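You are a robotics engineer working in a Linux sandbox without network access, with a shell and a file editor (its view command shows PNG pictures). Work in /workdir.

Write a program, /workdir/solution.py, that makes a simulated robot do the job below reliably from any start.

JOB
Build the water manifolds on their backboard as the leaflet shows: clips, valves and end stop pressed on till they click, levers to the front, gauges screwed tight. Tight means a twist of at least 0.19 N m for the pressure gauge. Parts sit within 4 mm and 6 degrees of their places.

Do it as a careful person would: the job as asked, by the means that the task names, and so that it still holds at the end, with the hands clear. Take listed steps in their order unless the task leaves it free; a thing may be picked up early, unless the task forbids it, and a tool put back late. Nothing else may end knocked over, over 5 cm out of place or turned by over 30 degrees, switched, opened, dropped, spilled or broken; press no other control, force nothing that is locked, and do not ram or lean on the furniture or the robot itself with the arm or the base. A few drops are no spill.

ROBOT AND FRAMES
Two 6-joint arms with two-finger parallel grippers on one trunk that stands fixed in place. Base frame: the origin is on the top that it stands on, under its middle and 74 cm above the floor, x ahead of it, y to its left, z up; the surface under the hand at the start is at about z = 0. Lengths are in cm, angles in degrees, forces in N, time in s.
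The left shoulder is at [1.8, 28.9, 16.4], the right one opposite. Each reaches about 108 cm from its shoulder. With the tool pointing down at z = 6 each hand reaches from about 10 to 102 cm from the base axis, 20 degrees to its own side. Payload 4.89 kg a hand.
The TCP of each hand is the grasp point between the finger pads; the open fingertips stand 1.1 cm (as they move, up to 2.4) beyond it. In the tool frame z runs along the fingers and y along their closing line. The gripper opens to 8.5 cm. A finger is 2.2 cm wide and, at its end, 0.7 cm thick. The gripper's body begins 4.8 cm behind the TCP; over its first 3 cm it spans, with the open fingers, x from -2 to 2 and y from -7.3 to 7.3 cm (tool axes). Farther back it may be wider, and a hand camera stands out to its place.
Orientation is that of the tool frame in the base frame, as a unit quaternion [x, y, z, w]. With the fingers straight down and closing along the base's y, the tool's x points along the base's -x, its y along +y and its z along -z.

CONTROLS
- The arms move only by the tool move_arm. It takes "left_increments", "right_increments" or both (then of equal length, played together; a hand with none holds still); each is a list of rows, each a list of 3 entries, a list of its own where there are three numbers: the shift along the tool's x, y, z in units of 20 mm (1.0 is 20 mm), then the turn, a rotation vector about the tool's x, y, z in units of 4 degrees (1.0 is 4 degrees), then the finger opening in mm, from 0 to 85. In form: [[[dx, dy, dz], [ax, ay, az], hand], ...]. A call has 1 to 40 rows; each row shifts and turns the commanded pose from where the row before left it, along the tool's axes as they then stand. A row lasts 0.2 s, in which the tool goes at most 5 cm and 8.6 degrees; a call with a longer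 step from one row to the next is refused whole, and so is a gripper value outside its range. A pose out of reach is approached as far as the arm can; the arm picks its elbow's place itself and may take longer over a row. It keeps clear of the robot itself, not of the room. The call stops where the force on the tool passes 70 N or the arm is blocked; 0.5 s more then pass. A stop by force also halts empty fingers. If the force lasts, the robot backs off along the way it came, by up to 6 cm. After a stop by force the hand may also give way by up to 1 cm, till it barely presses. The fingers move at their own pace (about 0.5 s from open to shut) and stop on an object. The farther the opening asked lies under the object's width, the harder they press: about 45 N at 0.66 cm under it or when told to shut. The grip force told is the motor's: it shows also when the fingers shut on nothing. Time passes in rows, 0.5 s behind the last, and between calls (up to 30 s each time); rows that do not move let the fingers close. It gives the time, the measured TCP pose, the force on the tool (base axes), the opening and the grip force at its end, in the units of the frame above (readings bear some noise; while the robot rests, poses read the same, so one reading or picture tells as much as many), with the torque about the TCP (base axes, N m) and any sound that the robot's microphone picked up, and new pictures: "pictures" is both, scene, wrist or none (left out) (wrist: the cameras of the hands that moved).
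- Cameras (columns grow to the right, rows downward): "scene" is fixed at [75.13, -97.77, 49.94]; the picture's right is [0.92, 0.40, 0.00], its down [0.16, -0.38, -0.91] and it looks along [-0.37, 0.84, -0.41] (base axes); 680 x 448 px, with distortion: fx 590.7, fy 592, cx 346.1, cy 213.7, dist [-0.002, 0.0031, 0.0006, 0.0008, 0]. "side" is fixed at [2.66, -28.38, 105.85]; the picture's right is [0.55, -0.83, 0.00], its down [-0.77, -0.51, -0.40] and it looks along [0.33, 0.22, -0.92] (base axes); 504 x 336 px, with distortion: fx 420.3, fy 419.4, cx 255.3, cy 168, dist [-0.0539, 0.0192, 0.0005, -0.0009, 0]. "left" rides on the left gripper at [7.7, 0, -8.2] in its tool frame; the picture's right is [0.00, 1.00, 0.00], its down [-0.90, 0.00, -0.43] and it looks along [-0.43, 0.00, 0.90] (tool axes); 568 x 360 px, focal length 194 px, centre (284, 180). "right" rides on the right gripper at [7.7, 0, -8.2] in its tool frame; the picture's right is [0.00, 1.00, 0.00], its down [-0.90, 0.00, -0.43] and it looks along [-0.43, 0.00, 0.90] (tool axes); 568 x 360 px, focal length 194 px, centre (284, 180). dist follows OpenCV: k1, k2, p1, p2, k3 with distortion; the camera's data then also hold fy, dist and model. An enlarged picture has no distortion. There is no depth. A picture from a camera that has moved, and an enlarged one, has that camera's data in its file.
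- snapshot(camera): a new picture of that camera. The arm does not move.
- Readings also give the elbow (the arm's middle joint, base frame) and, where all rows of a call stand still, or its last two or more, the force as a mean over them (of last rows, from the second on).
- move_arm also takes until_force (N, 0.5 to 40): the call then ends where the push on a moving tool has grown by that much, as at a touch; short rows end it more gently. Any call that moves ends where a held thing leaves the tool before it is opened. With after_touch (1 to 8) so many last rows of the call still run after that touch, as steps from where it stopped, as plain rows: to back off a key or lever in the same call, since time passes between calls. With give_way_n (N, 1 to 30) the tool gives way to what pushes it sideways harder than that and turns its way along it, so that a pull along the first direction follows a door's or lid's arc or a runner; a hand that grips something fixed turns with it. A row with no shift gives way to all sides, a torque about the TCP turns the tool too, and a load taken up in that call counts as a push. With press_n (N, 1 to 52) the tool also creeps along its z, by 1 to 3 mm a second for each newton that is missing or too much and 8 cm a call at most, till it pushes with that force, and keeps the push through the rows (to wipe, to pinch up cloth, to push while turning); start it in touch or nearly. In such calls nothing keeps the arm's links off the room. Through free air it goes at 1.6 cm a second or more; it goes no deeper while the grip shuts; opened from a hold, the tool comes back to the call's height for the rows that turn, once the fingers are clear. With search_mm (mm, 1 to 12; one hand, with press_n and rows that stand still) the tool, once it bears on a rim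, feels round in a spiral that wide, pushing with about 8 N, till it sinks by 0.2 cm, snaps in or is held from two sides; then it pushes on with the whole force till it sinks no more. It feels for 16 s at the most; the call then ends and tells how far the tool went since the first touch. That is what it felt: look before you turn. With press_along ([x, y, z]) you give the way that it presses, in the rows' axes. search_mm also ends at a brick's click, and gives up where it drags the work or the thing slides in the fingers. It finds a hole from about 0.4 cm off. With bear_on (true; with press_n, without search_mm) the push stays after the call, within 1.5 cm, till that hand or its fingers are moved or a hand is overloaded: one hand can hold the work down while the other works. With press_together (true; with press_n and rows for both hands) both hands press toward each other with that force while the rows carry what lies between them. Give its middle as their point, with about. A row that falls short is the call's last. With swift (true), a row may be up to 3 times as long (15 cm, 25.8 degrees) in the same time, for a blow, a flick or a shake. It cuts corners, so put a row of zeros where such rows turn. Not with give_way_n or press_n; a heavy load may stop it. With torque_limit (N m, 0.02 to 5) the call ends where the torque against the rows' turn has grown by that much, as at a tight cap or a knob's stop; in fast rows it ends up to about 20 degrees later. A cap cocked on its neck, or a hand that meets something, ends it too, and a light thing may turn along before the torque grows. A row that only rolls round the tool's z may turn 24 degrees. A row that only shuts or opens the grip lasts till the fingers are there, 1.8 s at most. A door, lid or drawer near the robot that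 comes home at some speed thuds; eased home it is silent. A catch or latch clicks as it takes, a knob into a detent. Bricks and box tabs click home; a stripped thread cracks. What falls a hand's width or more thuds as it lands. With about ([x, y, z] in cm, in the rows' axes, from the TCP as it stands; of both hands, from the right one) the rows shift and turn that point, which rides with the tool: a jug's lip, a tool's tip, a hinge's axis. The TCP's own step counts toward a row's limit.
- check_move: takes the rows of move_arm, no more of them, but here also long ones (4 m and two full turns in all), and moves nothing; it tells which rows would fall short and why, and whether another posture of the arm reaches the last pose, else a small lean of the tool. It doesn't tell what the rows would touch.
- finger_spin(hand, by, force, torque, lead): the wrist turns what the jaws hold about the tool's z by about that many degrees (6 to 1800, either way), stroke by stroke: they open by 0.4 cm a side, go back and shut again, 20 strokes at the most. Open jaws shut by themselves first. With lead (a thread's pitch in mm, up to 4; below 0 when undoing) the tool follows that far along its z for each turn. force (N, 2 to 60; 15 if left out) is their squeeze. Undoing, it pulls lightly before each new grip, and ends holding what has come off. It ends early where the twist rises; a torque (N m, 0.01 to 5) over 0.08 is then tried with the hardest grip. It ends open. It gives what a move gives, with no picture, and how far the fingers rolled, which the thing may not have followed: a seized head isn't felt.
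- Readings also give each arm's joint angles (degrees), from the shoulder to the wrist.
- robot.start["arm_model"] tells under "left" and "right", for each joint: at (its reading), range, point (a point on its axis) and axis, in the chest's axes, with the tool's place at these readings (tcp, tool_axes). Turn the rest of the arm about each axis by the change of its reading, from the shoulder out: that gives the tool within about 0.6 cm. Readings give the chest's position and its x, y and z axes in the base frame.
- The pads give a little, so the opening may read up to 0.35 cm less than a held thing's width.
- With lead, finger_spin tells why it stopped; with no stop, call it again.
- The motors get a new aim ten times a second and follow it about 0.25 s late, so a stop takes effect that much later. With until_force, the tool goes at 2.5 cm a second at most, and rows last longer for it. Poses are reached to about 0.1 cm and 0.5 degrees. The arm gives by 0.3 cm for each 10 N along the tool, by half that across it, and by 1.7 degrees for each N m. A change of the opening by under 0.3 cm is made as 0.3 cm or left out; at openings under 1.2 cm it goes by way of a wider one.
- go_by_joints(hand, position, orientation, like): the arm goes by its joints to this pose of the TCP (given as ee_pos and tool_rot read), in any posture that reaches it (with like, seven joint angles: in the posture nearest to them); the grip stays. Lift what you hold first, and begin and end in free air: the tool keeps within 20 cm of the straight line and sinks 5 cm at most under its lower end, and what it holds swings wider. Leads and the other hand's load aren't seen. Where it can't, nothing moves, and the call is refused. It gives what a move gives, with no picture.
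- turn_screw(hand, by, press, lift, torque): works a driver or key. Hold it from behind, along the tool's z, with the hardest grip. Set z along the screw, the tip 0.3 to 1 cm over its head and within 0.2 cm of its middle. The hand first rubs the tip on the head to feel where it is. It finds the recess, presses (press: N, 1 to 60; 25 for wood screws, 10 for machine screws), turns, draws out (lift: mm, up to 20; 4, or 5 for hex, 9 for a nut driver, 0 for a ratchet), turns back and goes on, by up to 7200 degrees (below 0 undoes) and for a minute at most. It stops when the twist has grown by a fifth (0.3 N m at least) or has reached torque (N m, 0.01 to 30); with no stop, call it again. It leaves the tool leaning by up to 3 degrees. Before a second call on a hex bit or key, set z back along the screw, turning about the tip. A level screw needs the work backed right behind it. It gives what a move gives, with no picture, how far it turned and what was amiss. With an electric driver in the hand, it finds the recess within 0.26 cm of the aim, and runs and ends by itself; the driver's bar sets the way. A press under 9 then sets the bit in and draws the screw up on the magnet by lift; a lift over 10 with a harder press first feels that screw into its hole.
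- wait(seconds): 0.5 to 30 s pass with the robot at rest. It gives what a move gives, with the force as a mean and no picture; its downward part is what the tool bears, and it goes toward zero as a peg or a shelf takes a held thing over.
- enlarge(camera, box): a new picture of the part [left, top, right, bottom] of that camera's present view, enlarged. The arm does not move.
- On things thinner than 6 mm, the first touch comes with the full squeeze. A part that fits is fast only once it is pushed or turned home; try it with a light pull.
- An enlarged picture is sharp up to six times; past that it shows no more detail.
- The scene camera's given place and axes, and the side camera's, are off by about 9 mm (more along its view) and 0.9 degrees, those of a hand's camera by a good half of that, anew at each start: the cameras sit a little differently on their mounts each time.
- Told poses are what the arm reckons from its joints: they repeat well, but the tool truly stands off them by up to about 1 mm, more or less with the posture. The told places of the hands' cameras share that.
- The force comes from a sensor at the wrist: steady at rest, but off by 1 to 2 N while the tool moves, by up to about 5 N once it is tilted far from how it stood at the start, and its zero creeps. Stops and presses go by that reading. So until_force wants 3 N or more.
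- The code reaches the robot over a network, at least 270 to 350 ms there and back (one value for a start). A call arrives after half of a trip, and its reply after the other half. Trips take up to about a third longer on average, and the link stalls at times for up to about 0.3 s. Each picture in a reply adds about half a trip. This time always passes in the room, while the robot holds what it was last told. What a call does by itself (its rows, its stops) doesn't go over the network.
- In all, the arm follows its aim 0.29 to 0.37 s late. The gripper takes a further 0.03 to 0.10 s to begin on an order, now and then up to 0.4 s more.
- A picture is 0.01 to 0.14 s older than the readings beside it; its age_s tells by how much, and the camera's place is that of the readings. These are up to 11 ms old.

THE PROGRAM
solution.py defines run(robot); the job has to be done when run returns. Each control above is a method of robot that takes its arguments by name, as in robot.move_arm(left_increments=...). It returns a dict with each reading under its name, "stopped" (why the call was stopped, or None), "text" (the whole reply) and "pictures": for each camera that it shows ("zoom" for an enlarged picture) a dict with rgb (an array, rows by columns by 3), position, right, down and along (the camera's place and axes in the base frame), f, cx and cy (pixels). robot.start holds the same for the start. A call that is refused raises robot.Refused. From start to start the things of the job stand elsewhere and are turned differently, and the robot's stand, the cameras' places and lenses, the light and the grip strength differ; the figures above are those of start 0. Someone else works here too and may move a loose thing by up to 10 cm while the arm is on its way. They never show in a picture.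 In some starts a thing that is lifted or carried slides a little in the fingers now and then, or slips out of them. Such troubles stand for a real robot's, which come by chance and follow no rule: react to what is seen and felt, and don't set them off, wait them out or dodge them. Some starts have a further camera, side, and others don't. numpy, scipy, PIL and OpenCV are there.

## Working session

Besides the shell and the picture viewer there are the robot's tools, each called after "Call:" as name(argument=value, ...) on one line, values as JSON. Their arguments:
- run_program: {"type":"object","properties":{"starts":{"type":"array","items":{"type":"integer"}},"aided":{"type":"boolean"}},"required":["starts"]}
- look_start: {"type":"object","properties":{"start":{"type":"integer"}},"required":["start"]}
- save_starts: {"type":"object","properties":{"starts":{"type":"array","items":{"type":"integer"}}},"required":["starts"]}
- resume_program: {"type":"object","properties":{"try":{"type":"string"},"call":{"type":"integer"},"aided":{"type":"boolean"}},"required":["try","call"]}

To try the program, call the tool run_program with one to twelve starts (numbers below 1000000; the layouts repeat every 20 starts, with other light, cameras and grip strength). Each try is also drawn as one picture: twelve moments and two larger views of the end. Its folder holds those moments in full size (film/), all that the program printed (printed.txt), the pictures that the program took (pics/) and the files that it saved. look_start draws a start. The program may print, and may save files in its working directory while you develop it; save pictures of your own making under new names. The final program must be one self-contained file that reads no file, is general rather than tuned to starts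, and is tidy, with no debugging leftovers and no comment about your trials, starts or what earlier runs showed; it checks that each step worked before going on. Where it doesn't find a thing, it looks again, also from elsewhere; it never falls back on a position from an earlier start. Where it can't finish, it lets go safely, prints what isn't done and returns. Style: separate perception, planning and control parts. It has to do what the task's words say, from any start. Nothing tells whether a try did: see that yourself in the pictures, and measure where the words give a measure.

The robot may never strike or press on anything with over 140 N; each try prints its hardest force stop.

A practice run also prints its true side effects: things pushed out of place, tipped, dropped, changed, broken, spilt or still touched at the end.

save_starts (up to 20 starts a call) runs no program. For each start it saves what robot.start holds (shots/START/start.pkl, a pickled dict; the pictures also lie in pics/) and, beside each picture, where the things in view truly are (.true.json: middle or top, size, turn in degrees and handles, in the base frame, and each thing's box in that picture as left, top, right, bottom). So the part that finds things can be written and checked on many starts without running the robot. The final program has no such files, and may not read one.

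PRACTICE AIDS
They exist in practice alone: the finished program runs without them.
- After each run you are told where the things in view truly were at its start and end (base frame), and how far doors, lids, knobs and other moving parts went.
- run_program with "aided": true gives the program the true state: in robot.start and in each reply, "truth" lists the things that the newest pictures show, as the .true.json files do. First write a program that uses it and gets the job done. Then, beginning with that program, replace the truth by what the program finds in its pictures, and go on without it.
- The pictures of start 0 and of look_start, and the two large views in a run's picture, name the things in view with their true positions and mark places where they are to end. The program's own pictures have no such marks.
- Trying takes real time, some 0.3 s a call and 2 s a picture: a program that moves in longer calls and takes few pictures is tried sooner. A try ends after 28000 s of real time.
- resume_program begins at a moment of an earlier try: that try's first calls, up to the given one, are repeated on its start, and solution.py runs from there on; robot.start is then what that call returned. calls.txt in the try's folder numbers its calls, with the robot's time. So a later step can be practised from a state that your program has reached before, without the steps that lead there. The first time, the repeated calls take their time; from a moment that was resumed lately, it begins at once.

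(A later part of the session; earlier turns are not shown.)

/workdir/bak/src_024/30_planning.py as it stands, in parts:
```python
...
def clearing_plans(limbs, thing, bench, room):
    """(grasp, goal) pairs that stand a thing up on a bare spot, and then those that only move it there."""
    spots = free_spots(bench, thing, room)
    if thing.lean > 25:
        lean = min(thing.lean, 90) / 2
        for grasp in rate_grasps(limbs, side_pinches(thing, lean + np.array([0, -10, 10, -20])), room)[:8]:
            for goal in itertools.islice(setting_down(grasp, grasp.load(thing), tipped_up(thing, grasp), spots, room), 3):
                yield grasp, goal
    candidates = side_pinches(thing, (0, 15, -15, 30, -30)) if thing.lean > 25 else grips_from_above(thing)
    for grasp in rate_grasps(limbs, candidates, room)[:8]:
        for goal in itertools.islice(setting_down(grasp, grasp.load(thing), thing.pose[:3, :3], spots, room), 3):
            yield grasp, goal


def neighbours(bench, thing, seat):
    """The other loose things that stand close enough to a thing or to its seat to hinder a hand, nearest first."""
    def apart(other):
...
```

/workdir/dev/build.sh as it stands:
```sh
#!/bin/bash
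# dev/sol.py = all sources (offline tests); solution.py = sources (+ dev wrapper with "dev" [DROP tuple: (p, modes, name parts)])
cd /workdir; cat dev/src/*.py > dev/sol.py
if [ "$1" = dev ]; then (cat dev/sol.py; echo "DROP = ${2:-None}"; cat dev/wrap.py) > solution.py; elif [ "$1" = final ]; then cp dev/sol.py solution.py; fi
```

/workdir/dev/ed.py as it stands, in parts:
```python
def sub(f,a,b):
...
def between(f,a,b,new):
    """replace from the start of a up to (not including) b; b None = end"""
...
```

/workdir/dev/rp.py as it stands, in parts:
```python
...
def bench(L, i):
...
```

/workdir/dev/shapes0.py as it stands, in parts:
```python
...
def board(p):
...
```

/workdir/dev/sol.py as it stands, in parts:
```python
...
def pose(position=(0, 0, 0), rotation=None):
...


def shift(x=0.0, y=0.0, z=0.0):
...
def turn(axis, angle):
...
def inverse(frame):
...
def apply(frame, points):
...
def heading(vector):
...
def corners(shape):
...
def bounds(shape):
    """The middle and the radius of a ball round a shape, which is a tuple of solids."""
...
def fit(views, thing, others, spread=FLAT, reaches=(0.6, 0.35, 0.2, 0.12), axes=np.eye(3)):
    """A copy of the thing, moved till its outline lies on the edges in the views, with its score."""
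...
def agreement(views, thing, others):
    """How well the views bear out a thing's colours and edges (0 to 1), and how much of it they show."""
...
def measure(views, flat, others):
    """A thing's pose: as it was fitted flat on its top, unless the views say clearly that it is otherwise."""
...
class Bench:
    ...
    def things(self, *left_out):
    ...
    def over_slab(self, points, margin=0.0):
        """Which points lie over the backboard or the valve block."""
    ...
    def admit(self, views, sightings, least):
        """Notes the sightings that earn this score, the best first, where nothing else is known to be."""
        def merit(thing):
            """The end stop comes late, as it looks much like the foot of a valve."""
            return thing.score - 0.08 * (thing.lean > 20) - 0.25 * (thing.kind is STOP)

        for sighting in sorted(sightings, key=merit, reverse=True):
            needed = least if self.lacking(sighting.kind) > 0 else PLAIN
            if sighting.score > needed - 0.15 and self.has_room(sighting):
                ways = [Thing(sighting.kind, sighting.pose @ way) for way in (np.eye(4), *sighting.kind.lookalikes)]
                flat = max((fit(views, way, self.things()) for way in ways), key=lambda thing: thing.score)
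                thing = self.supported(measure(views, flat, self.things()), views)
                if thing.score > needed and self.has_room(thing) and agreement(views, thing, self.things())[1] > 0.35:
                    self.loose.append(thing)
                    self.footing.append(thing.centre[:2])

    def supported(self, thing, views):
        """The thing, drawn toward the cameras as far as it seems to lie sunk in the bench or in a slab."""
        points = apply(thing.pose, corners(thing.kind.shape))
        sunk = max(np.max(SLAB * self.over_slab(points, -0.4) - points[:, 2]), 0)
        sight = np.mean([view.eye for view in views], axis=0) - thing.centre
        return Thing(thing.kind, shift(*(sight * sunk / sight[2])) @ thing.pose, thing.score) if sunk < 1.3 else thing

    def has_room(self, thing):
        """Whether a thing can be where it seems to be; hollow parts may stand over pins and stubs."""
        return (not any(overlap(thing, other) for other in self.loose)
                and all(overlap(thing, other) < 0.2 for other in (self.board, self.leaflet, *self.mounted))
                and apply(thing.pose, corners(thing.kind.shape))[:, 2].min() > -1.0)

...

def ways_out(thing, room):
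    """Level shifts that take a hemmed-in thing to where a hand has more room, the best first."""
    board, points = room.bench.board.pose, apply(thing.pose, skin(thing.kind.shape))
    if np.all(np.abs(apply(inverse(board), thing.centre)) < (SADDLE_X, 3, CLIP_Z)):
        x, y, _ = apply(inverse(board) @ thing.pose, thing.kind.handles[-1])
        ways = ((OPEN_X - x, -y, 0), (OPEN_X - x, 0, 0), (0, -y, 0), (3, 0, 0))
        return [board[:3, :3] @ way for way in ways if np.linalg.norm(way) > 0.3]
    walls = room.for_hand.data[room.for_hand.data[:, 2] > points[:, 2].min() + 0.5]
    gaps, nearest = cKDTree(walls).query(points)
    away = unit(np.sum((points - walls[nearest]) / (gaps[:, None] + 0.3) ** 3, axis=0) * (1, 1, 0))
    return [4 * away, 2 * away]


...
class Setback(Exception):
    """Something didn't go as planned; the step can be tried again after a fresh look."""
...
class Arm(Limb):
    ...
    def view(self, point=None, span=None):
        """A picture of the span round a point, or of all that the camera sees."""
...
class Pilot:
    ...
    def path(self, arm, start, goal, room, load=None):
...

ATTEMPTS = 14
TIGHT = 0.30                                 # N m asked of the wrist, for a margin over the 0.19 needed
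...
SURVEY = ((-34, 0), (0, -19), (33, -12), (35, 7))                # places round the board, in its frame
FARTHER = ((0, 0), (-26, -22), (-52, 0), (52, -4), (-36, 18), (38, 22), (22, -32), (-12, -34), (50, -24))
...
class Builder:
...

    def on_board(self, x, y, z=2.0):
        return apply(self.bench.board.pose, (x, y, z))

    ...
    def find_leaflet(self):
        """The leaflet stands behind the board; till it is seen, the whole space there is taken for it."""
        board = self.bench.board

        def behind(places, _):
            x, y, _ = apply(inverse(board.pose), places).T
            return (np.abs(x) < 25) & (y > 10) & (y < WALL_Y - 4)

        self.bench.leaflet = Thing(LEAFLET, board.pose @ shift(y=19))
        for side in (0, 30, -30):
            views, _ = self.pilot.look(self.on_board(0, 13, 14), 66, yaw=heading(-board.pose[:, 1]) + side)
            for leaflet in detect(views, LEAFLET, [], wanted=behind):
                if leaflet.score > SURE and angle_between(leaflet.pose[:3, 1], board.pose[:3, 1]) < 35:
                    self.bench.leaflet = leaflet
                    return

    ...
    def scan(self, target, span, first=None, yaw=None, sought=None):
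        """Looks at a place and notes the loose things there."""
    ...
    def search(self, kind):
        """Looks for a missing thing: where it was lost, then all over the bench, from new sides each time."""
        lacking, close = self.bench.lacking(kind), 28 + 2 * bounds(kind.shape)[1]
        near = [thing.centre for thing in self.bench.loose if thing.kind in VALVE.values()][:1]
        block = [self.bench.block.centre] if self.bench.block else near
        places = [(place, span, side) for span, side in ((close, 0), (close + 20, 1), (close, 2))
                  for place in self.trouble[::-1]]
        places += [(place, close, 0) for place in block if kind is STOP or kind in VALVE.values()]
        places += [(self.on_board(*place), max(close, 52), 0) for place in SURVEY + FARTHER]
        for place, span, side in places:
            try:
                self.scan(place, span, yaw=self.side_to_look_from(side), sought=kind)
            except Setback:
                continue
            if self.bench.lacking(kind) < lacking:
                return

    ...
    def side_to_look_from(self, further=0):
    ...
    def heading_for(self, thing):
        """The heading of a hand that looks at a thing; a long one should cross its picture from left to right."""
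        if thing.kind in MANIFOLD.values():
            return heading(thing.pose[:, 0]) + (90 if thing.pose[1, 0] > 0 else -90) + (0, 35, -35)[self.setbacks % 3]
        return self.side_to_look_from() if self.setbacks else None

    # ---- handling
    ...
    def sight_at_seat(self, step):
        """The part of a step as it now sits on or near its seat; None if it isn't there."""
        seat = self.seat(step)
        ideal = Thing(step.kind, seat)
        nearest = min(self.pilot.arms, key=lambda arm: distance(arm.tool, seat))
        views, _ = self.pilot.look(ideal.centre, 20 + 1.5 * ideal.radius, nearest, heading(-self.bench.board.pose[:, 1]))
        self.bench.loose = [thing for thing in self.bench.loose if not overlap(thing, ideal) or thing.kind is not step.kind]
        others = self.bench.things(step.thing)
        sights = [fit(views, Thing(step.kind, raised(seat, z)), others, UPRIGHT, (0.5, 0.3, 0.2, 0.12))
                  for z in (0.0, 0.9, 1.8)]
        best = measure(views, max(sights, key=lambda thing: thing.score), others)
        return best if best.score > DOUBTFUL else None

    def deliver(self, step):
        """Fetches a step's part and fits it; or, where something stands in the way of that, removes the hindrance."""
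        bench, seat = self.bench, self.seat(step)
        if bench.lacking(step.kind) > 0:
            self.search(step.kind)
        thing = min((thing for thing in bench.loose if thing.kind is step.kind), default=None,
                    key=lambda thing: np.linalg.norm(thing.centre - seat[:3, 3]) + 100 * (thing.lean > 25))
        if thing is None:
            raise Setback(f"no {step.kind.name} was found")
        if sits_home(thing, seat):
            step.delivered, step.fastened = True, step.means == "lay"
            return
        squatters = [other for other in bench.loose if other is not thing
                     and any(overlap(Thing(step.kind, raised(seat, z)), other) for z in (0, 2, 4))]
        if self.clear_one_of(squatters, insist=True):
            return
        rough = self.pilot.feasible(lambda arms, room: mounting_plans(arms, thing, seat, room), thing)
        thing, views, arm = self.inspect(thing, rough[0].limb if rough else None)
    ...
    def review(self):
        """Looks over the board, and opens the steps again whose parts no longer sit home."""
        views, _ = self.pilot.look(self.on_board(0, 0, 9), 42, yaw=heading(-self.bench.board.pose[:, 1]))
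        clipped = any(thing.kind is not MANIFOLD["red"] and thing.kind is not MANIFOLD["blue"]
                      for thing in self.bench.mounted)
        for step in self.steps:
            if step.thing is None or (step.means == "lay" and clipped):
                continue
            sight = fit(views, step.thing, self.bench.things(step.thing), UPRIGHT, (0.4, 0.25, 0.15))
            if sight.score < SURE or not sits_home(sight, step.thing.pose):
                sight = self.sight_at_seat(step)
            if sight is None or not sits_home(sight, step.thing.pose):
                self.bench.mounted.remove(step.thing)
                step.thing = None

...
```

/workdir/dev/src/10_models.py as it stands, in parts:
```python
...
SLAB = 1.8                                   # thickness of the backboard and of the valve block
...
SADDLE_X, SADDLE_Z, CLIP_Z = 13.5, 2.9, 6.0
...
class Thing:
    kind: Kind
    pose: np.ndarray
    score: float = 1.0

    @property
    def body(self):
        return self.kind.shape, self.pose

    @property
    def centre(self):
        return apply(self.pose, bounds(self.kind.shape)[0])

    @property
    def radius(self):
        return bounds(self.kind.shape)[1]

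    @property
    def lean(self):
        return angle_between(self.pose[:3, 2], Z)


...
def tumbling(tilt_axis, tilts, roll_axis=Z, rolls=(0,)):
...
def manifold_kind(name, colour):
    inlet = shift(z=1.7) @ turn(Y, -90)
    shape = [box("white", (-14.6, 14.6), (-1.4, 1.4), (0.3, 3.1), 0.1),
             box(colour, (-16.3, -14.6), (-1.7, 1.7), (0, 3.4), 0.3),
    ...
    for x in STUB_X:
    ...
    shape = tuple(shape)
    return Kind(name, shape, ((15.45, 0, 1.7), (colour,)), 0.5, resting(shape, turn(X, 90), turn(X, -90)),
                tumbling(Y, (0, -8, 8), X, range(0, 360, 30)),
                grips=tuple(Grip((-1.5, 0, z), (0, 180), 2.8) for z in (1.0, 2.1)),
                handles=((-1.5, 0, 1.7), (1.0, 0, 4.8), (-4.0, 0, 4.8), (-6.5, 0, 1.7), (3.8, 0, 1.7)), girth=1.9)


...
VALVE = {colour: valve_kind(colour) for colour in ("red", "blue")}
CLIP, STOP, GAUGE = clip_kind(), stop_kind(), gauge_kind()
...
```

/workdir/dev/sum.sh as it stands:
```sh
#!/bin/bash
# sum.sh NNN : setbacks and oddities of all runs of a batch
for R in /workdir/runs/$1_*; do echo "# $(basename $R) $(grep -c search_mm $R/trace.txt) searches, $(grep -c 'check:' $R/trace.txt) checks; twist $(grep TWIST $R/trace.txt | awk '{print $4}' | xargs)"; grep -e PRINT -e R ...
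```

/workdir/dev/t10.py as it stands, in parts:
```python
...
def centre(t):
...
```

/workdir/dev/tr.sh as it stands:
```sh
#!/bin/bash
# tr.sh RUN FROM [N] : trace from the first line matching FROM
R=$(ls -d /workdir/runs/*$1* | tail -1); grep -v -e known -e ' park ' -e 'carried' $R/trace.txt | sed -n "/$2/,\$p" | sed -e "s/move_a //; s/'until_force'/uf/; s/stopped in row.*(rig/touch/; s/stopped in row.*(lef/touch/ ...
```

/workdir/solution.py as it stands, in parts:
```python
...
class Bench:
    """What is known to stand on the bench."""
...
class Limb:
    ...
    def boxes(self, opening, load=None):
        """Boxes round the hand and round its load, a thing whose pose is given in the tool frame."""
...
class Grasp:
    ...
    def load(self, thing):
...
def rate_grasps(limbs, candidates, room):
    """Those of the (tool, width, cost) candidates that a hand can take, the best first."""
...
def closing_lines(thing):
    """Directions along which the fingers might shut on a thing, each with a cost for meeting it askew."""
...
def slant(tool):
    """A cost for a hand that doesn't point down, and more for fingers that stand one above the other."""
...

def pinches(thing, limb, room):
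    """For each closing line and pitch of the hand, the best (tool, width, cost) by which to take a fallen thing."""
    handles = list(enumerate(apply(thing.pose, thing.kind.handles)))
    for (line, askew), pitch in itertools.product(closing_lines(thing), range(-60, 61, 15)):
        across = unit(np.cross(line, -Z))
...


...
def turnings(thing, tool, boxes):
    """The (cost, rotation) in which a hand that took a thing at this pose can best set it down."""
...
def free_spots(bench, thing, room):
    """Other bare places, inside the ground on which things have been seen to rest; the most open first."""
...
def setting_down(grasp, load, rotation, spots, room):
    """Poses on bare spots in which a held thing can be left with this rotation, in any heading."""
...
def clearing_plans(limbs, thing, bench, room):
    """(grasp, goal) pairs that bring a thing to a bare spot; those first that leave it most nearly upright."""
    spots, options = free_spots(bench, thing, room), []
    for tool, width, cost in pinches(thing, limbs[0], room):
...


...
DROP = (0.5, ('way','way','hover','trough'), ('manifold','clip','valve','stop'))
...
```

View /workdir/dev/m.png

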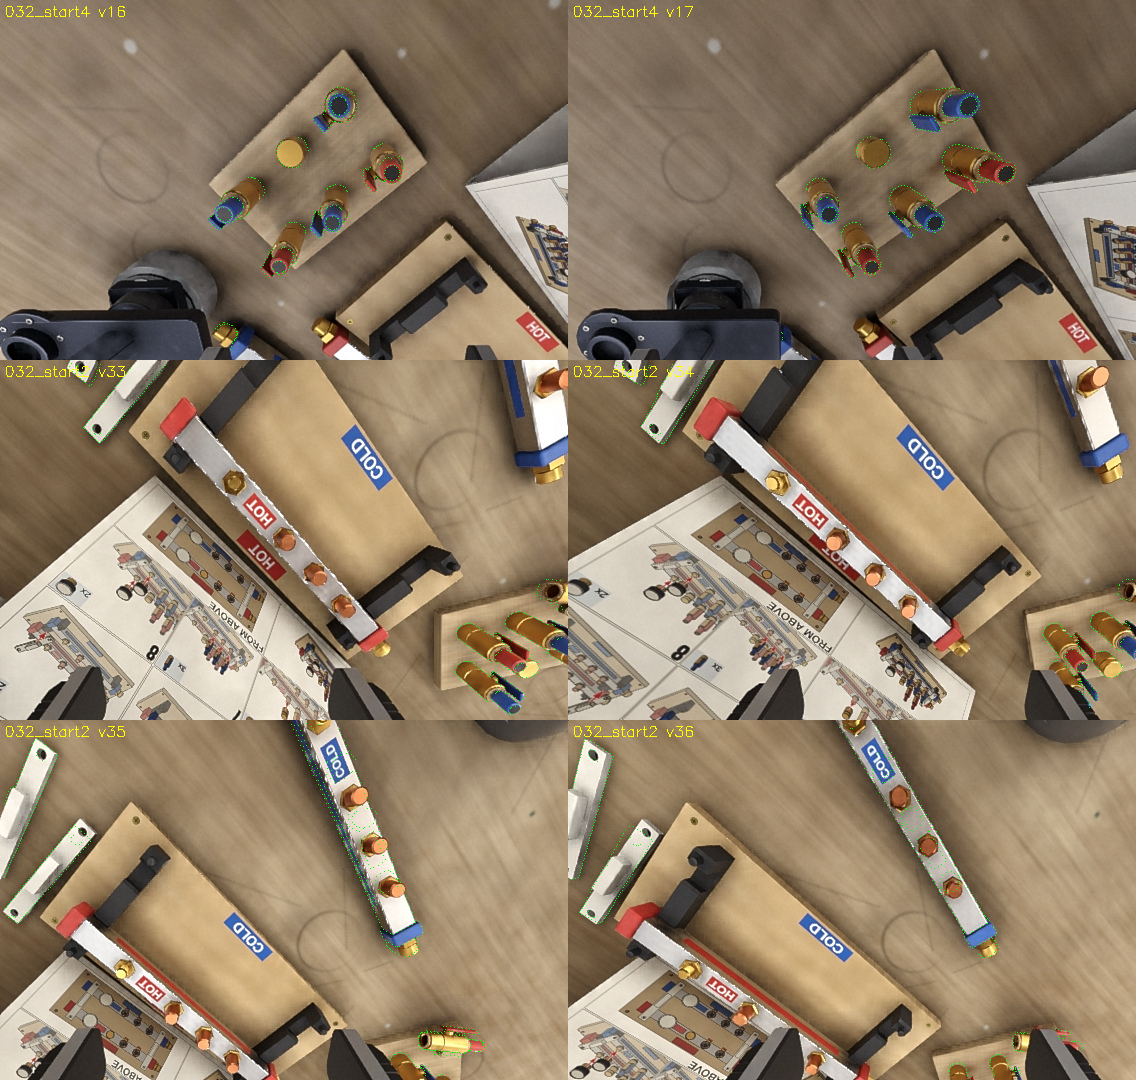

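```bash
cd /workdir && cat /tmp/o1 | cut -c1-200; python3 - <<'E'
import sys; sys.path.insert(0,'dev')
from ed import *
sub('p', """                ways = [Thing(sighting.kind, sighting.pose @ way) for way in (np.eye(4), *sighting.kind.lookalikes)]
                flat = max((fit(views, way, self.things()) for way in ways), key=lambda thing: thing.score)
                thing = self.supported(measure(views, flat, self.things()), views)
""", """                thing = self.settle(views, sighting)
""")
between('p', "    def supported(self, thing, views):", "    def has_room(self, thing):", '''    def settle(self, views, sighting):
        """The likeliest reading of a sighting: either way round, not sunk in what bears it, and level if it may be."""
        kind, others = sighting.kind, self.things()
        sight = np.mean([view.eye for view in views], axis=0) - sighting.centre
        sight /= sight[2]
        guesses = [sighting.pose @ way for way in (np.eye(4), *kind.lookalikes)]
        if 1 < sighting.lean < 25:
            guesses += [shift(*(sighting.centre + (level + bounds(kind.shape)[0][2] - sighting.centre[2]) * sight))
                        @ turn(Z, heading(sighting.pose[:, 0])) @ shift(*-bounds(kind.shape)[0]) for level in (0, SLAB)]
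        readings = [fit(views, Thing(kind, guess), others) for guess in guesses]
        readings.append(measure(views, max(readings, key=lambda thing: thing.score), others))
        for thing in readings:
            points = apply(thing.pose, corners(kind.shape))
            sunk = np.max(SLAB * self.over_slab(points, -0.4) - points[:, 2])
            if 0.15 < sunk < 1.4:
                thing.pose = shift(*(sunk * sight)) @ thing.pose
                thing.score = agreement(views, thing, others)[0]
        return max(readings, key=lambda thing: thing.score + 0.06 * (thing.lean < 1))

''')
sub('m', """                tumbling(Y, (0, -8, 8), X, range(0, 360, 30)),
""", """                tumbling(Y, (0, -8, 8), X, range(0, 360, 30)), lookalikes=(turn(Z, 180),),
""")
# views down the trough, attempts, finer pitches
sub('j', """        places += [(place, close, 0) for place in block if kind is STOP or kind in VALVE.values()]
        places += [(self.on_board(*place), max(close, 52), 0) for place in SURVEY + FARTHER]
        for place, span, side in places:
            try:
                self.scan(place, span, yaw=self.side_to_look_from(side), sought=kind)""",
"""        places += [(place, close, self.side_to_look_from()) for place in block if kind is STOP or kind in VALVE.values()]
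        places += [(self.on_board(*place), max(close, 52), self.side_to_look_from()) for place in SURVEY + FARTHER]
        for place, span, yaw in places:
            try:
                self.scan(place, span, yaw=yaw, sought=kind)""")
sub('j', """        places = [(place, span, side) for span, side in ((close, 0), (close + 20, 1), (close, 2))
                  for place in self.trouble[::-1]]
""", """        places = [(place, span, self.side_to_look_from(side)) for span, side in ((close, 0), (close + 20, 1), (close, 2))
                  for place in self.trouble[::-1]]
        if self.bench.over_slab(np.reshape(self.trouble, (-1, 3)), 8).any():
            places[1:1] = [(self.on_board(x, 0), close, self.front) for x in (-7, 7)]
""")
sub('j', """        return self.side_to_look_from() if self.setbacks else None
""", """        if in_trough(thing, self.bench.board):
            return self.front + (0, 30, -30)[self.setbacks % 3]
        return self.side_to_look_from() if self.setbacks else None
""")
sub('j', """    def on_board(self, x, y, z=2.0):""", """    @property
    def front(self):
        \"\"\"The heading of a hand that looks down between the manifolds from both of its viewpoints.\"\"\"
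        return heading(-self.bench.board.pose[:, 1])

    def on_board(self, x, y, z=2.0):""")
sub('j', "yaw=heading(-board.pose[:, 1]) + side)", "yaw=self.front + side)")
sub('j', "nearest, heading(-self.bench.board.pose[:, 1]))", "nearest, self.front)")
sub('j', "42, yaw=heading(-self.bench.board.pose[:, 1]))", "42, yaw=self.front)")
sub('l', """def ways_out(thing, room):""", """def in_trough(thing, board):
    \"\"\"Whether a thing lies low between the places of the two manifolds.\"\"\"
    return np.all(np.abs(apply(inverse(board.pose), thing.centre)) < (SADDLE_X, 3, CLIP_Z))


def ways_out(thing, room):""")
sub('l', "    if np.all(np.abs(apply(inverse(board), thing.centre)) < (SADDLE_X, 3, CLIP_Z)):\n", "    if in_trough(thing, room.bench.board):\n")
sub('j', "ATTEMPTS = 14", "ATTEMPTS = 24")
sub('j', """        if thing is None:
            raise Setback(f"no {step.kind.name} was found")""", """        if thing is None:
            step.attempts += 4
            raise Setback(f"no {step.kind.name} was found")""")
E
cat dev/ed.py; dev/build.sh; cd dev;  (timeout 550 python3 t10.py 14 027_start5 028_start1 022_start17 > /tmp/o1 2>&1 & timeout 550 python3 t10.py 14 032_start2 032_start4 023_start37 > /tmp/o2 2>&1; wait); cat /tmp/o1 /tmp/o2 | cut -c1-220
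```

```text
Traceback (most recent call last):
  File "/workdir/dev/t10.py", line 10, in <module>
    L=load(run); tr=open(f'/workdir/runs/{run}/trace.txt').read()
  File "/workdir/dev/rp.py", line 9, in load
    return pickle.load(open(f'/workdir/runs/{run}/log.pkl', 'rb'))['views']
                       ~~~~^^^^^^^^^^^^^^^^^^^^^^^^^^^^^^^^^^^^^^
FileNotFoundError: [Errno 2] No such file or directory: '/workdir/runs/027_start5/log.pkl'
def sub(f,a,b):
    f='/workdir/dev/src/'+{'h':'00_head','m':'10_models','p':'20_perception','l':'30_planning','c':'40_control','j':'50_job','w':'../wrap'}[f]+'.py'
    s=open(f).read(); assert s.count(a)==1,(f,s.count(a),a); open(f,'w').write(s.replace(a,b))
def between(f,a,b,new):
    """replace from the start of a up to (not including) b; b None = end"""
    f='/workdir/dev/src/'+{'h':'00_head','m':'10_models','p':'20_perception','l':'30_planning','c':'40_control','j':'50_job','w':'../wrap'}[f]+'.py'
    s=open(f).read(); assert s.count(a)==1,(f,s.count(a),a); i=s.index(a); j=len(s) if b is None else s.index(b,i+1)
    open(f,'w').write(s[:i]+new+s[j:])
Traceback (most recent call last):
  File "/workdir/dev/t10.py", line 10, in <module>
    L=load(run); tr=open(f'/workdir/runs/{run}/trace.txt').read()
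  File "/workdir/dev/rp.py", line 9, in load
    return pickle.load(open(f'/workdir/runs/{run}/log.pkl', 'rb'))['views']
                       ~~~~^^^^^^^^^^^^^^^^^^^^^^^^^^^^^^^^^^^^^^
FileNotFoundError: [Errno 2] No such file or directory: '/workdir/runs/027_start5/log.pkl'
032_start2 after survey lacking {'cold manifold': 1}
   77s valve 0.55/0.77 e0.05 stop 0.87/0.90 e0.03 manifold 0.66/0.75 e0.06 clip 0.68/0.80 e0.08 gauge 0.79/0.87 e0.06
     BAD 16 red valve     c=[48.3  44.59  2.74] yaw=167.6 lean=88.7 s=0.55 0.8
     BAD 35 red valve     c=[49.75 46.31  1.09] yaw=173.4 lean=90.0 s=0.69 3.3
032_start4 after survey lacking {'cold manifold': 1, 'end stop': -1}
   99s valve 0.64/0.72 e0.08 stop 0.72/0.76 e12.20 gauge 0.45/0.70 e0.12 clip 0.62/0.71 e0.09 manifold 0.64/0.71 e0.07
     BAD 16 end stop      c=[ 4.9  -5.76  1.23] yaw=45.1 lean=90.0 s=0.72 24.4
023_start37 after survey lacking {}
   74s valve 0.73/0.79 e0.11 stop 0.88/0.91 e0.11 manifold 0.64/0.76 e0.07 clip 0.69/0.85 e0.09 gauge 0.78/0.82 e0.09
```

```bash
cd /workdir && python3 - <<'E'
import sys; sys.path.insert(0,'dev')
from ed import *
sub('l', "def pinches(thing, limb, room):", "def pinches(thing, limb, room, pitches):")
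sub('l', "itertools.product(closing_lines(thing), range(-60, 61, 15)):", "itertools.product(closing_lines(thing), pitches):")
between('l', "    spots, options = free_spots(bench, thing, room), []", "def in_trough", '''    spots = free_spots(bench, thing, room)
    for pitches in (range(-60, 61, 15), (-37, -23, -8, 8, 23, 37)):
        options = []
        for tool, width, cost in pinches(thing, limbs[0], room, pitches):
            remains, rotation = turnings(thing, tool, limbs[0].boxes(width + 1.0))
            if rotation is not None:
                options.append((cost + slant(tool) + remains, (tool, width, cost), rotation))
        for _, candidate, rotation in sorted(options, key=lambda option: option[0]):
            for grasp in rate_grasps(limbs, [candidate], room):
                for goal in itertools.islice(setting_down(grasp, grasp.load(thing), rotation, spots, room), 3):
                    yield grasp, goal


''')
E
dev/build.sh dev && python3 -c "import ast;ast.parse(open('solution.py').read())"
```

```text
(no output)
```

Call:
run_program(starts=[41,42,46,47,49,50], aided=true)

```text
start 41: the program ran to its end; ended at 1244 s after 581 calls; force stops 0; side effects: none; picture: runs/033_start41/film.png
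truly, at the start (base frame, cm): hot manifold middle [29.9, -19.7, 2.8], turned -53.0 degrees; cold manifold middle [18.1, -25.5, 2.8], turned -50.0 degrees; saddle clip middle [55.3, -32.1, 1.1], turned -50.0 degrees; saddle clip middle [63.7, -35.9, 1.1], turned -52.0 degrees; ball valve middle [7.5, 7.3, 6.0], turned -43.0 degrees; ball valve middle [16.0, 7.6, 6.0], turned -43.0 degrees; ball valve middle [15.7, 16.1, 6.0], turned -43.0 degrees; ball valve middle [11.9, 3.2, 6.0], turned -43.0 degrees; ball valve middle [20.1, 12.0, 6.0], turned -43.0 degrees; end stop middle [10.2, 13.1, 3.3], turned 53.0 degrees; pressure gauge middle [61.3, -49.9, 2.1], turned -179.0 degrees; pressure gauge middle [77.6, -26.8, 2.1], turned -48.0 degrees; manifold leaflet middle [57.1, 1.7, 13.3], turned -41.0 degrees
truly, at the end (base frame, cm): hot manifold middle [40.6, -7.0, 5.7], turned -45.0 degrees; cold manifold middle [34.6, -13.1, 5.7], turned -45.0 degrees; saddle clip middle [29.0, -1.4, 7.1], turned -45.0 degrees; saddle clip middle [48.1, -20.5, 7.1], turned -45.0 degrees; ball valve middle [32.3, -11.4, 10.7], turned -44.0 degrees; ball valve middle [28.8, -7.8, 10.7], turned -45.0 degrees; ball valve middle [35.9, -14.9, 10.7], turned -46.0 degrees; ball valve middle [38.3, -5.3, 10.7], turned -45.0 degrees; ball valve middle [34.8, -1.8, 10.7], turned -46.0 degrees; end stop middle [42.1, -8.5, 8.0], turned 136.0 degrees; pressure gauge middle [41.3, -19.8, 8.6], turned -158.0 degrees; pressure gauge middle [47.3, -13.7, 8.6], turned -13.0 degrees; manifold leaflet middle [57.1, 1.7, 13.3], turned -41.0 degrees; valve block middle [14.1, 10.0, 1.4], turned -43.0 degrees
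all steps done and checked | setbacks 0
cpu 92s views 110

start 42: the program ran to its end; ended at 1760 s after 789 calls; force stops 0; side effects: none; picture: runs/033_start42/film.png
truly, at the start (base frame, cm): hot manifold middle [28.7, 19.8, 2.8], turned -133.0 degrees; cold manifold middle [20.6, 26.5, 2.8], turned -146.0 degrees; saddle clip middle [20.4, -8.8, 1.1], turned -126.0 degrees; saddle clip middle [26.4, -7.0, 1.1], turned -138.0 degrees; ball valve middle [55.7, 46.7, 6.0], turned -164.0 degrees; ball valve middle [51.6, 39.2, 6.0], turned -164.0 degrees; ball valve middle [59.1, 35.1, 6.0], turned -164.0 degrees; ball valve middle [47.5, 44.7, 2.9], turned 173.0 degrees; ball valve middle [53.3, 33.5, 6.0], turned -164.0 degrees; end stop middle [57.5, 40.5, 3.3], turned -164.0 degrees; pressure gauge middle [-0.8, -10.9, 2.1], turned -168.0 degrees; pressure gauge middle [6.2, -14.9, 2.1], turned -135.0 degrees; manifold leaflet middle [56.6, 2.2, 13.3], turned -134.0 degrees; valve block middle [54.6, 39.6, 1.4], turned -164.0 degrees
truly, at the end (base frame, cm): hot manifold middle [42.5, 8.8, 5.7], turned -135.0 degrees; cold manifold middle [36.3, 14.8, 5.7], turned -135.0 degrees; saddle clip middle [29.0, 1.4, 7.1], turned 45.0 degrees; saddle clip middle [48.1, 20.5, 7.1], turned -135.0 degrees; ball valve middle [34.5, 13.5, 10.7], turned -136.0 degrees; ball valve middle [41.5, 20.6, 10.7], turned -136.0 degrees; ball valve middle [38.0, 17.0, 10.7], turned -136.0 degrees; ball valve middle [44.1, 11.1, 10.7], turned -135.0 degrees; ball valve middle [47.7, 14.6, 10.7], turned -135.0 degrees; end stop middle [40.9, 7.2, 8.0], turned -121.0 degrees; pressure gauge middle [29.6, 8.1, 8.6], turned 42.0 degrees; pressure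 gauge middle [35.7, 2.1, 8.6], turned -158.0 degrees; manifold leaflet middle [56.6, 2.2, 13.3], turned -134.0 degrees; valve block middle [54.6, 39.6, 1.4], turned -164.0 degrees
all steps done and checked | setbacks 1
cpu 254s views 146

start 46: the program ran to its end; ended at 1659 s after 689 calls; force stops 0; side effects: none; picture: runs/033_start46/film.png
truly, at the start (base frame, cm): hot manifold middle [32.8, -20.5, 2.8], turned -45.0 degrees; cold manifold middle [23.7, -31.2, 2.8], turned -37.0 degrees; saddle clip middle [52.5, -33.9, 1.1], turned -50.0 degrees; saddle clip middle [58.3, -41.4, 1.1], turned -55.0 degrees; ball valve middle [8.3, 8.7, 6.0], turned -69.0 degrees; ball valve middle [16.1, 5.3, 6.0], turned -69.0 degrees; ball valve middle [19.5, 13.0, 6.0], turned -69.0 degrees; ball valve middle [10.5, 3.1, 6.0], turned -69.0 degrees; ball valve middle [21.6, 7.4, 6.0], turned -69.0 degrees; end stop middle [14.3, 11.0, 3.3], turned -69.0 degrees; pressure gauge middle [44.4, -43.4, 2.1], turned -32.0 degrees; pressure gauge middle [68.8, -27.9, 2.1], turned -53.0 degrees; manifold leaflet middle [55.6, 0.1, 13.3], turned -49.0 degrees; valve block middle [15.4, 8.2, 1.4], turned -69.0 degrees
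truly, at the end (base frame, cm): hot manifold middle [40.7, -7.2, 5.7], turned -45.0 degrees; cold manifold middle [34.7, -13.2, 5.7], turned -45.0 degrees; saddle clip middle [29.0, -1.4, 7.1], turned -45.0 degrees; saddle clip middle [48.1, -20.5, 7.1], turned -45.0 degrees; ball valve middle [35.9, -15.1, 10.7], turned -45.0 degrees; ball valve middle [28.9, -8.0, 10.7], turned -45.0 degrees; ball valve middle [32.4, -11.5, 10.7], turned -45.0 degrees; ball valve middle [38.4, -5.5, 10.7], turned -45.0 degrees; ball valve middle [34.9, -2.0, 10.7], turned -46.0 degrees; end stop middle [42.3, -8.7, 8.0], turned -78.0 degrees; pressure gauge middle [41.4, -19.9, 8.6], turned -71.0 degrees; pressure gauge middle [47.4, -13.9, 8.6], turned -21.0 degrees; manifold leaflet middle [55.6, 0.1, 13.3], turned -49.0 degrees; valve block middle [15.4, 8.2, 1.4], turned -69.0 degrees
all steps done and checked | setbacks 1
cpu 323s views 136

start 47: the program ran to its end; ended at 1431 s after 675 calls; force stops 0; side effects: none; picture: runs/033_start47/film.png
truly, at the start (base frame, cm): hot manifold middle [26.8, 4.6, 2.8], turned -86.0 degrees; cold manifold middle [14.3, 4.9, 2.8], turned -83.0 degrees; saddle clip middle [29.5, -16.9, 1.1], turned -84.0 degrees; saddle clip middle [36.2, -30.4, 1.1], turned -108.0 degrees; ball valve middle [25.5, 40.8, 6.0], turned -98.0 degrees; ball valve middle [30.6, 34.0, 6.0], turned -98.0 degrees; ball valve middle [37.4, 39.1, 6.0], turned -98.0 degrees; ball valve middle [24.7, 34.8, 6.0], turned -98.0 degrees; ball valve middle [36.5, 33.2, 6.0], turned -98.0 degrees; end stop middle [31.9, 39.9, 3.3], turned -98.0 degrees; pressure gauge middle [24.7, -27.1, 2.1], turned -80.0 degrees; pressure gauge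 middle [55.1, -30.6, 2.1], turned -80.0 degrees; manifold leaflet middle [61.4, 0.5, 13.3], turned -94.0 degrees; valve block middle [31.5, 36.9, 1.4], turned -98.0 degrees
truly, at the end (base frame, cm): hot manifold middle [43.8, 6.2, 5.7], turned -90.0 degrees; cold manifold middle [35.3, 6.2, 5.7], turned -90.0 degrees; saddle clip middle [39.5, 18.5, 7.1], turned -90.0 degrees; saddle clip middle [39.5, -8.5, 7.1], turned -90.0 degrees; ball valve middle [34.8, 4.0, 10.7], turned -90.0 degrees; ball valve middle [34.9, 14.0, 10.7], turned -90.0 degrees; ball valve middle [34.8, 9.0, 10.7], turned -90.0 degrees; ball valve middle [43.3, 9.0, 10.7], turned -90.0 degrees; ball valve middle [43.3, 14.0, 10.7], turned -90.0 degrees; end stop middle [43.8, 4.0, 8.0], turned 154.0 degrees; pressure gauge middle [35.3, -3.3, 8.6], turned -24.0 degrees; pressure gauge middle [43.8, -3.3, 8.6], turned -26.0 degrees; manifold leaflet middle [61.4, 0.5, 13.3], turned -94.0 degrees
all steps done and checked | setbacks 0
cpu 171s views 132

start 49: the program ran to its end; ended at 1271 s after 617 calls; force stops 0; side effects: none; picture: runs/033_start49/film.png
truly, at the start (base frame, cm): hot manifold middle [27.5, 11.2, 2.8], turned -90.0 degrees; cold manifold middle [19.1, -1.7, 2.8], turned -100.0 degrees; saddle clip middle [38.5, -18.6, 1.1], turned -120.0 degrees; saddle clip middle [34.5, -30.2, 1.1], turned -82.0 degrees; ball valve middle [32.7, 43.3, 6.0], turned -85.0 degrees; ball valve middle [39.2, 37.9, 6.0], turned -85.0 degrees; ball valve middle [44.7, 44.4, 6.0], turned -85.0 degrees; ball valve middle [33.3, 37.3, 6.0], turned -85.0 degrees; ball valve middle [45.2, 38.4, 6.0], turned -85.0 degrees; end stop middle [39.2, 43.9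, 3.3], turned -85.0 degrees; pressure gauge middle [20.9, -26.0, 2.1], turned 83.0 degrees; pressure gauge middle [51.5, -31.9, 2.1], turned -166.0 degrees; valve block middle [39.4, 40.9, 1.4], turned -85.0 degrees; manifold leaflet middle [62.2, -2.0, 13.3], turned -92.0 degrees
truly, at the end (base frame, cm): hot manifold middle [43.7, 6.2, 5.7], turned -90.0 degrees; cold manifold middle [35.2, 6.0, 5.7], turned -90.0 degrees; saddle clip middle [39.5, 18.5, 7.1], turned -90.0 degrees; saddle clip middle [39.5, -8.5, 7.1], turned -90.0 degrees; ball valve middle [34.8, 8.8, 10.7], turned -91.0 degrees; ball valve middle [34.8, 13.8, 10.7], turned -90.0 degrees; ball valve middle [34.8, 3.8, 10.8], turned -91.0 degrees; ball valve middle [43.3, 9.0, 10.7], turned -90.0 degrees; ball valve middle [43.3, 14.0, 10.7], turned -90.0 degrees; end stop middle [43.7, 4.0, 8.0], turned 151.0 degrees; pressure gauge middle [35.2, -3.5, 8.6], turned 120.0 degrees; pressure gauge middle [43.7, -3.3, 8.6], turned -110.0 degrees; manifold leaflet middle [62.2, -2.0, 13.3], turned -92.0 degrees; valve block middle [39.4, 40.9, 1.4], turned -85.0 degrees
all steps done and checked | setbacks 0
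cpu 97s views 110

start 50: the program ran to its end; ended at 1441 s after 639 calls; force stops 0; side effects: none; picture: runs/033_start50/film.png
truly, at the start (base frame, cm): hot manifold middle [28.6, 14.6, 2.8], turned -92.0 degrees; cold manifold middle [16.4, -1.1, 2.8], turned -109.0 degrees; saddle clip middle [39.4, -16.6, 1.1], turned -100.0 degrees; saddle clip middle [48.0, -26.4, 1.1], turned -97.0 degrees; ball valve middle [39.3, 40.5, 6.0], turned -75.0 degrees; ball valve middle [46.6, 36.2, 6.0], turned -75.0 degrees; ball valve middle [50.9, 43.5, 6.0], turned -75.0 degrees; ball valve middle [40.8, 34.7, 6.0], turned -75.0 degrees; ball valve middle [52.4, 37.7, 6.0], turned -75.0 degrees; end stop middle [45.5, 42.1, 3.3], turned -75.0 degrees; pressure gauge middle [22.0, -31.9, 2.1], turned -100.0 degrees; pressure gauge middle [29.3, -33.9, 2.1], turned -143.0 degrees; manifold leaflet middle [63.0, 7.2, 13.3], turned -89.0 degrees; valve block middle [46.3, 39.2, 1.4], turned -75.0 degrees
truly, at the end (base frame, cm): hot manifold middle [43.7, 6.0, 5.7], turned -90.0 degrees; cold manifold middle [35.3, 6.0, 5.7], turned -90.0 degrees; saddle clip middle [39.5, 18.5, 7.1], turned -90.0 degrees; saddle clip middle [39.5, -8.5, 7.1], turned -90.0 degrees; ball valve middle [34.8, 8.8, 10.7], turned -91.0 degrees; ball valve middle [34.8, 13.8, 10.7], turned -90.0 degrees; ball valve middle [34.8, 3.8, 10.7], turned -90.0 degrees; ball valve middle [43.2, 13.8, 10.7], turned -89.0 degrees; ball valve middle [43.2, 8.8, 10.7], turned -89.0 degrees; end stop middle [43.7, 3.8, 8.0], turned 167.0 degrees; pressure gauge middle [35.2, -3.5, 8.6], turned -75.0 degrees; pressure gauge middle [43.7, -3.5, 8.6], turned -84.0 degrees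; manifold leaflet middle [63.0, 7.2, 13.3], turned -89.0 degrees; valve block middle [46.3, 39.2, 1.4], turned -75.0 degrees
all steps done and checked | setbacks 2
cpu 135s views 120
```

```bash
cd /workdir; dev/sum.sh 033; for r in runs/033_*; do echo $r; grep -e "inspect gauge" -e "inspect end" $r/trace.txt | sed 's/.*inspect//; s/c=.*lean/lean/; s/\[(.*//' | xargs; grep -e put_down -e DRAG $r/trace.txt | cut -c1-150; done
```

```text
# 033_start41 0 searches, 0 checks; twist 0.34 0.33
# 033_start42 0 searches, 31 checks; twist 0.31 0.36
[184 337s] PRINT cold manifold: the cold manifold slipped out of the fingers
# 033_start46 1 searches, 1 checks; twist 0.35 0.33
[241 526s] PRINT left clip: the clip isn't where it was
# 033_start47 0 searches, 1 checks; twist 0.35 0.33
# 033_start49 1 searches, 40 checks; twist 0.33 0.33
# 033_start50 1 searches, 5 checks; twist 0.24 0.35
[202 404s] PRINT left clip: the fingers didn't shut on the clip
[213 419s] PRINT left clip: the clip isn't where it was
[237 483s]   held v49 d [0.1  0.   0.14] rot [ 0.  -0.1 -0.1] s 0.86 SLID nominal [39.43 18.43 11.63] 90.0 [('saddle', [39.5, 18.4, 11.3], -90.0, 0)]
[263 531s] REVIEW v53 ['right clip', 'red valve on outlet 1', 'red valve on outlet 2', 'end stop on outlet 3', 'blue valve on outlet 1', 'blue valve on outlet 2', 'blue v
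[479 928s]   held v93 d [ 0.08 -0.01  0.05] rot [-0.1 -1.4 -0.6] s 0.80 SLID nominal [34.72  8.85 15.2 ] -90.0 [('ball v', [34.7, 8.9, 14.9], -90.0, 0)]
[516 996s]   held v100 d [ 0.1  -0.01  0.16] rot [-0.  -2.2 -0.2] s 0.77 SLID nominal [34.74  3.93 15.22] -90.1 [('ball v', [34.8, 3.9, 14.8], -90.0, 1)]
runs/033_start41
end stop lean=0.0 s=0.79 gauge lean=0.0 s=0.87 gauge lean=0.0 s=0.87
runs/033_start42
end stop lean=0.0 s=0.80 gauge lean=0.0 s=0.89 gauge lean=0.0 s=0.86 gauge lean=0.2 s=0.88
[434 845s]  put_down red valve c=[35.75 36.37  4.21] yaw=-3.1 lean=0.0 s=1.00 tilt 43
[734 1557s]  put_down gauge c=[24.41 25.08  2.12] yaw=-75.1 lean=0.0 s=1.00 tilt 15
runs/033_start46
end stop lean=0.0 s=0.88 gauge lean=0.0 s=0.94 gauge lean=0.0 s=0.92
runs/033_start47
end stop lean=0.0 s=0.80 gauge lean=0.0 s=0.94 gauge lean=0.0 s=0.97
runs/033_start49
end stop lean=0.0 s=0.88 gauge lean=0.0 s=0.95 gauge lean=0.0 s=0.93
runs/033_start50
end stop lean=0.0 s=0.75 gauge lean=0.0 s=0.94 gauge lean=0.0 s=0.90
```

```bash
cd /workdir && W=230 dev/tr.sh 033_start50 "attempt left clip" 22; echo; W=260 dev/tr.sh 033_start50 "attempt gauge on the hot" 16;  echo; W=230 dev/tr.sh 033_start46 "attempt left clip" 14
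```

```text
[184 374s] == attempt left clip
[192 383s] scan right v41 [ 39. -17. 1.] 34 loose 10
[192 383s] inspect clip c=[ 39.27 -16.63 1.11] yaw=-100.2 lean=0.0 s=0.93 [('saddle', [39.4, -16.6, 1.1], -100.0, 0)]
[199 398s] r {uf: 7} p [39.29, -16.7, 3.41] F [-0.2, -0.4, -0.8] Mz -0.01 w 1.78 
[202 404s] PRINT left clip: the fingers didn't shut on the clip
[203 406s] == attempt left clip
[213 419s] scan right v44 [ 39. -17. 1.] 34 loose 10
[213 419s] PRINT left clip: the clip isn't where it was
[214 442s] == attempt left clip
[223 456s] scan right v46 [ 34. -20. 1.] 34 loose 10
[223 456s] inspect clip c=[ 34.3 -20.18 1.11] yaw=76.6 lean=0.0 s=0.89 [('saddle', [34.4, -20.2, 1.1], -103.0, 0)]
[230 471s] r {uf: 7} p [34.3, -20.26, 3.42] F [-0.5, -0.1, -0.9] Mz -0.01 w 2.8 
[232 473s] held v48 d [ 0.07 -0. -0.08] rot [ 0. -0. -0.1] s 0.97 nominal [ 34.28 -20.19 1.11] 76.6 [('saddle', [34.4, -20.2, 1.1], -103.0, 1)]
[232 473s] picked v48 right w 1.29/1.35 open 2.8 cost 0.3 hdg 167 tilt 0 [('saddle', [34.4, -20.2, 1.1], -103.0, 1)]
[237 483s] held v49 d [0.1 0. 0.14] rot [ 0. -0.1 -0.1] s 0.86 SLID nominal [39.43 18.43 11.63] 90.0 [('saddle', [39.5, 18.4, 11.3], -90.0, 0)]
[238 491s] r {uf: 6} p [39.51, 18.39, 9.79] F [0.0, 0.0, 0.1] Mz 0.0 w 1.29 touch 
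[239 494s] r {'press_n': 22} p [39.52, 18.42, 9.76] F [-1.2, -2.4, 22.1] Mz 0.01 w 1.29 
[240 496s] r {'press_n': 36} p [39.49, 18.42, 9.65] F [-3.5, -8.0, 34.4] Mz 0.01 w 1.29 snap 
[252 512s] seat v51 [0.03 0.05 0. 0.11] 0.99 [('saddle', [39.5, 18.5, 7.1], -90.0, 0)] ideal [39.45 18.48 7.09]
[263 531s] REVIEW v53 ['right clip', 'red valve on outlet 1', 'red valve on outlet 2', 'end stop on outlet 3', 'blue valve on outlet 1', 'blue valve on outlet 2', 'blue valve on outlet 3', 'gauge on the hot manifold', 'gauge on th
[263 531s] == attempt right clip
[274 549s] scan right v55 [ 48. -26. 1.] 34 loose 9

[531 1022s] == attempt gauge on the hot manifold
[540 1037s] check: right (row 2: the arm would meet the robot's body; short by 0.6 cm and 0.0 d
[541 1037s] check: right (row 2: the arm would meet the robot's body; short by 0.6 cm and 0.0 d
[542 1037s] check: right (row 2: the arm would meet the robot's body; short by 0.6 cm and 0.0 d
[543 1037s] check: right (row 2: the arm would meet the robot's body; short by 0.6 cm and 0.0 d
[544 1037s] check: right (row 4: the arm would meet the robot's body; short by 0.8 cm and 0.0 d
[544 1037s] travel right [ 26. -37. 13.] NO
[552 1049s] scan right v105 [ 29. -34. 2.] 28 loose 2
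[552 1049s] inspect gauge c=[ 29.26 -33.84 2.12] yaw=-18.5 lean=0.0 s=0.94 [('pressu', [29.3, -33.9, 2.1], -143.0, 0)]
[559 1063s] r {uf: 7} p [29.27, -33.93, 4.92] F [-0.1, 0.4, 0.6] Mz 0.01 w 5.81 
[561 1065s] held v107 d [ 0.17 0.01 -0.24] rot [0. 2.7 0.1] s 0.83 nominal [ 29.25 -33.84 2.13] -21.8 [('pressu', [29.3, -33.9, 2.1], -143.0, 0)]
[561 1065s] picked v107 right w 4.30/4.40 open 5.8 cost 0.4 hdg 162 tilt 0 [('pressu', [29.3, -33.9, 2.1], -143.0, 0)]
[566 1075s] held v108 d [ 0.17 0. -0.23] rot [-0.2 -0.5 0.8] s 0.82 nominal [43.76 -3.36 13.1 ] 29.9 [('pressu', [43.7, -3.4, 13.1], -91.0, 0)]
[568 1083s] r {uf: 4} p [43.75, -3.44, 12.62] F [0.2, 0.4, -0.3] Mz 0.01 w 4.3 touch 
[569 1094s] r {'press_n': 10, 'search_mm': 3} p [43.81, -3.53, 12.14] F [-0.5, 1.3, 0.9] Mz -0.04 w 4.27 touchht hand): it sank and bears again, or is held from two sides; the commanded pose is now the measured one 
[570 1097s] r {'press_n': 5} p [43.75, -3.62, 12.1] F [-1.7, -4.5, 5.4] Mz 0.04 w 4.27 

[232 513s] == attempt left clip
[241 526s] scan left v51 [43. 26. 1.] 34 loose 11
[241 526s] PRINT left clip: the clip isn't where it was
[242 533s] == attempt left clip
[250 546s] scan left v53 [43. 26. 1.] 43 loose 11
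[258 582s] scan left v55 [43. 26. 1.] 63 loose 10
[266 615s] scan left v57 [43. 26. 1.] 43 loose 10
[274 648s] scan left v59 [15. 13. 2.] 52 loose 9
[281 671s] scan right v61 [ 25. -24. 2.] 52 loose 9
[289 702s] scan right v63 [ 53. -43. 2.] 52 loose 10
[298 731s] scan right v65 [ 53. -34. 1.] 34 loose 10
[298 731s] inspect clip c=[ 52.6 -33.87 1.1 ] yaw=-50.5 lean=0.0 s=0.86 [('saddle', [52.5, -33.9, 1.1], -50.0, 0)]
[305 747s] r {uf: 7} p [52.63, -33.9, 3.42] F [0.0, -0.8, 0.7] Mz 0.0 w 2.72 
[307 749s] held v67 d [ 0.16 -0.03 -0.03] rot [ 0. -0.6 -0.1] s 0.97 nominal [ 52.6 -33.91 1.12] -50.8 [('saddle', [52.5, -33.9, 1.1], -51.0, 0)]
```

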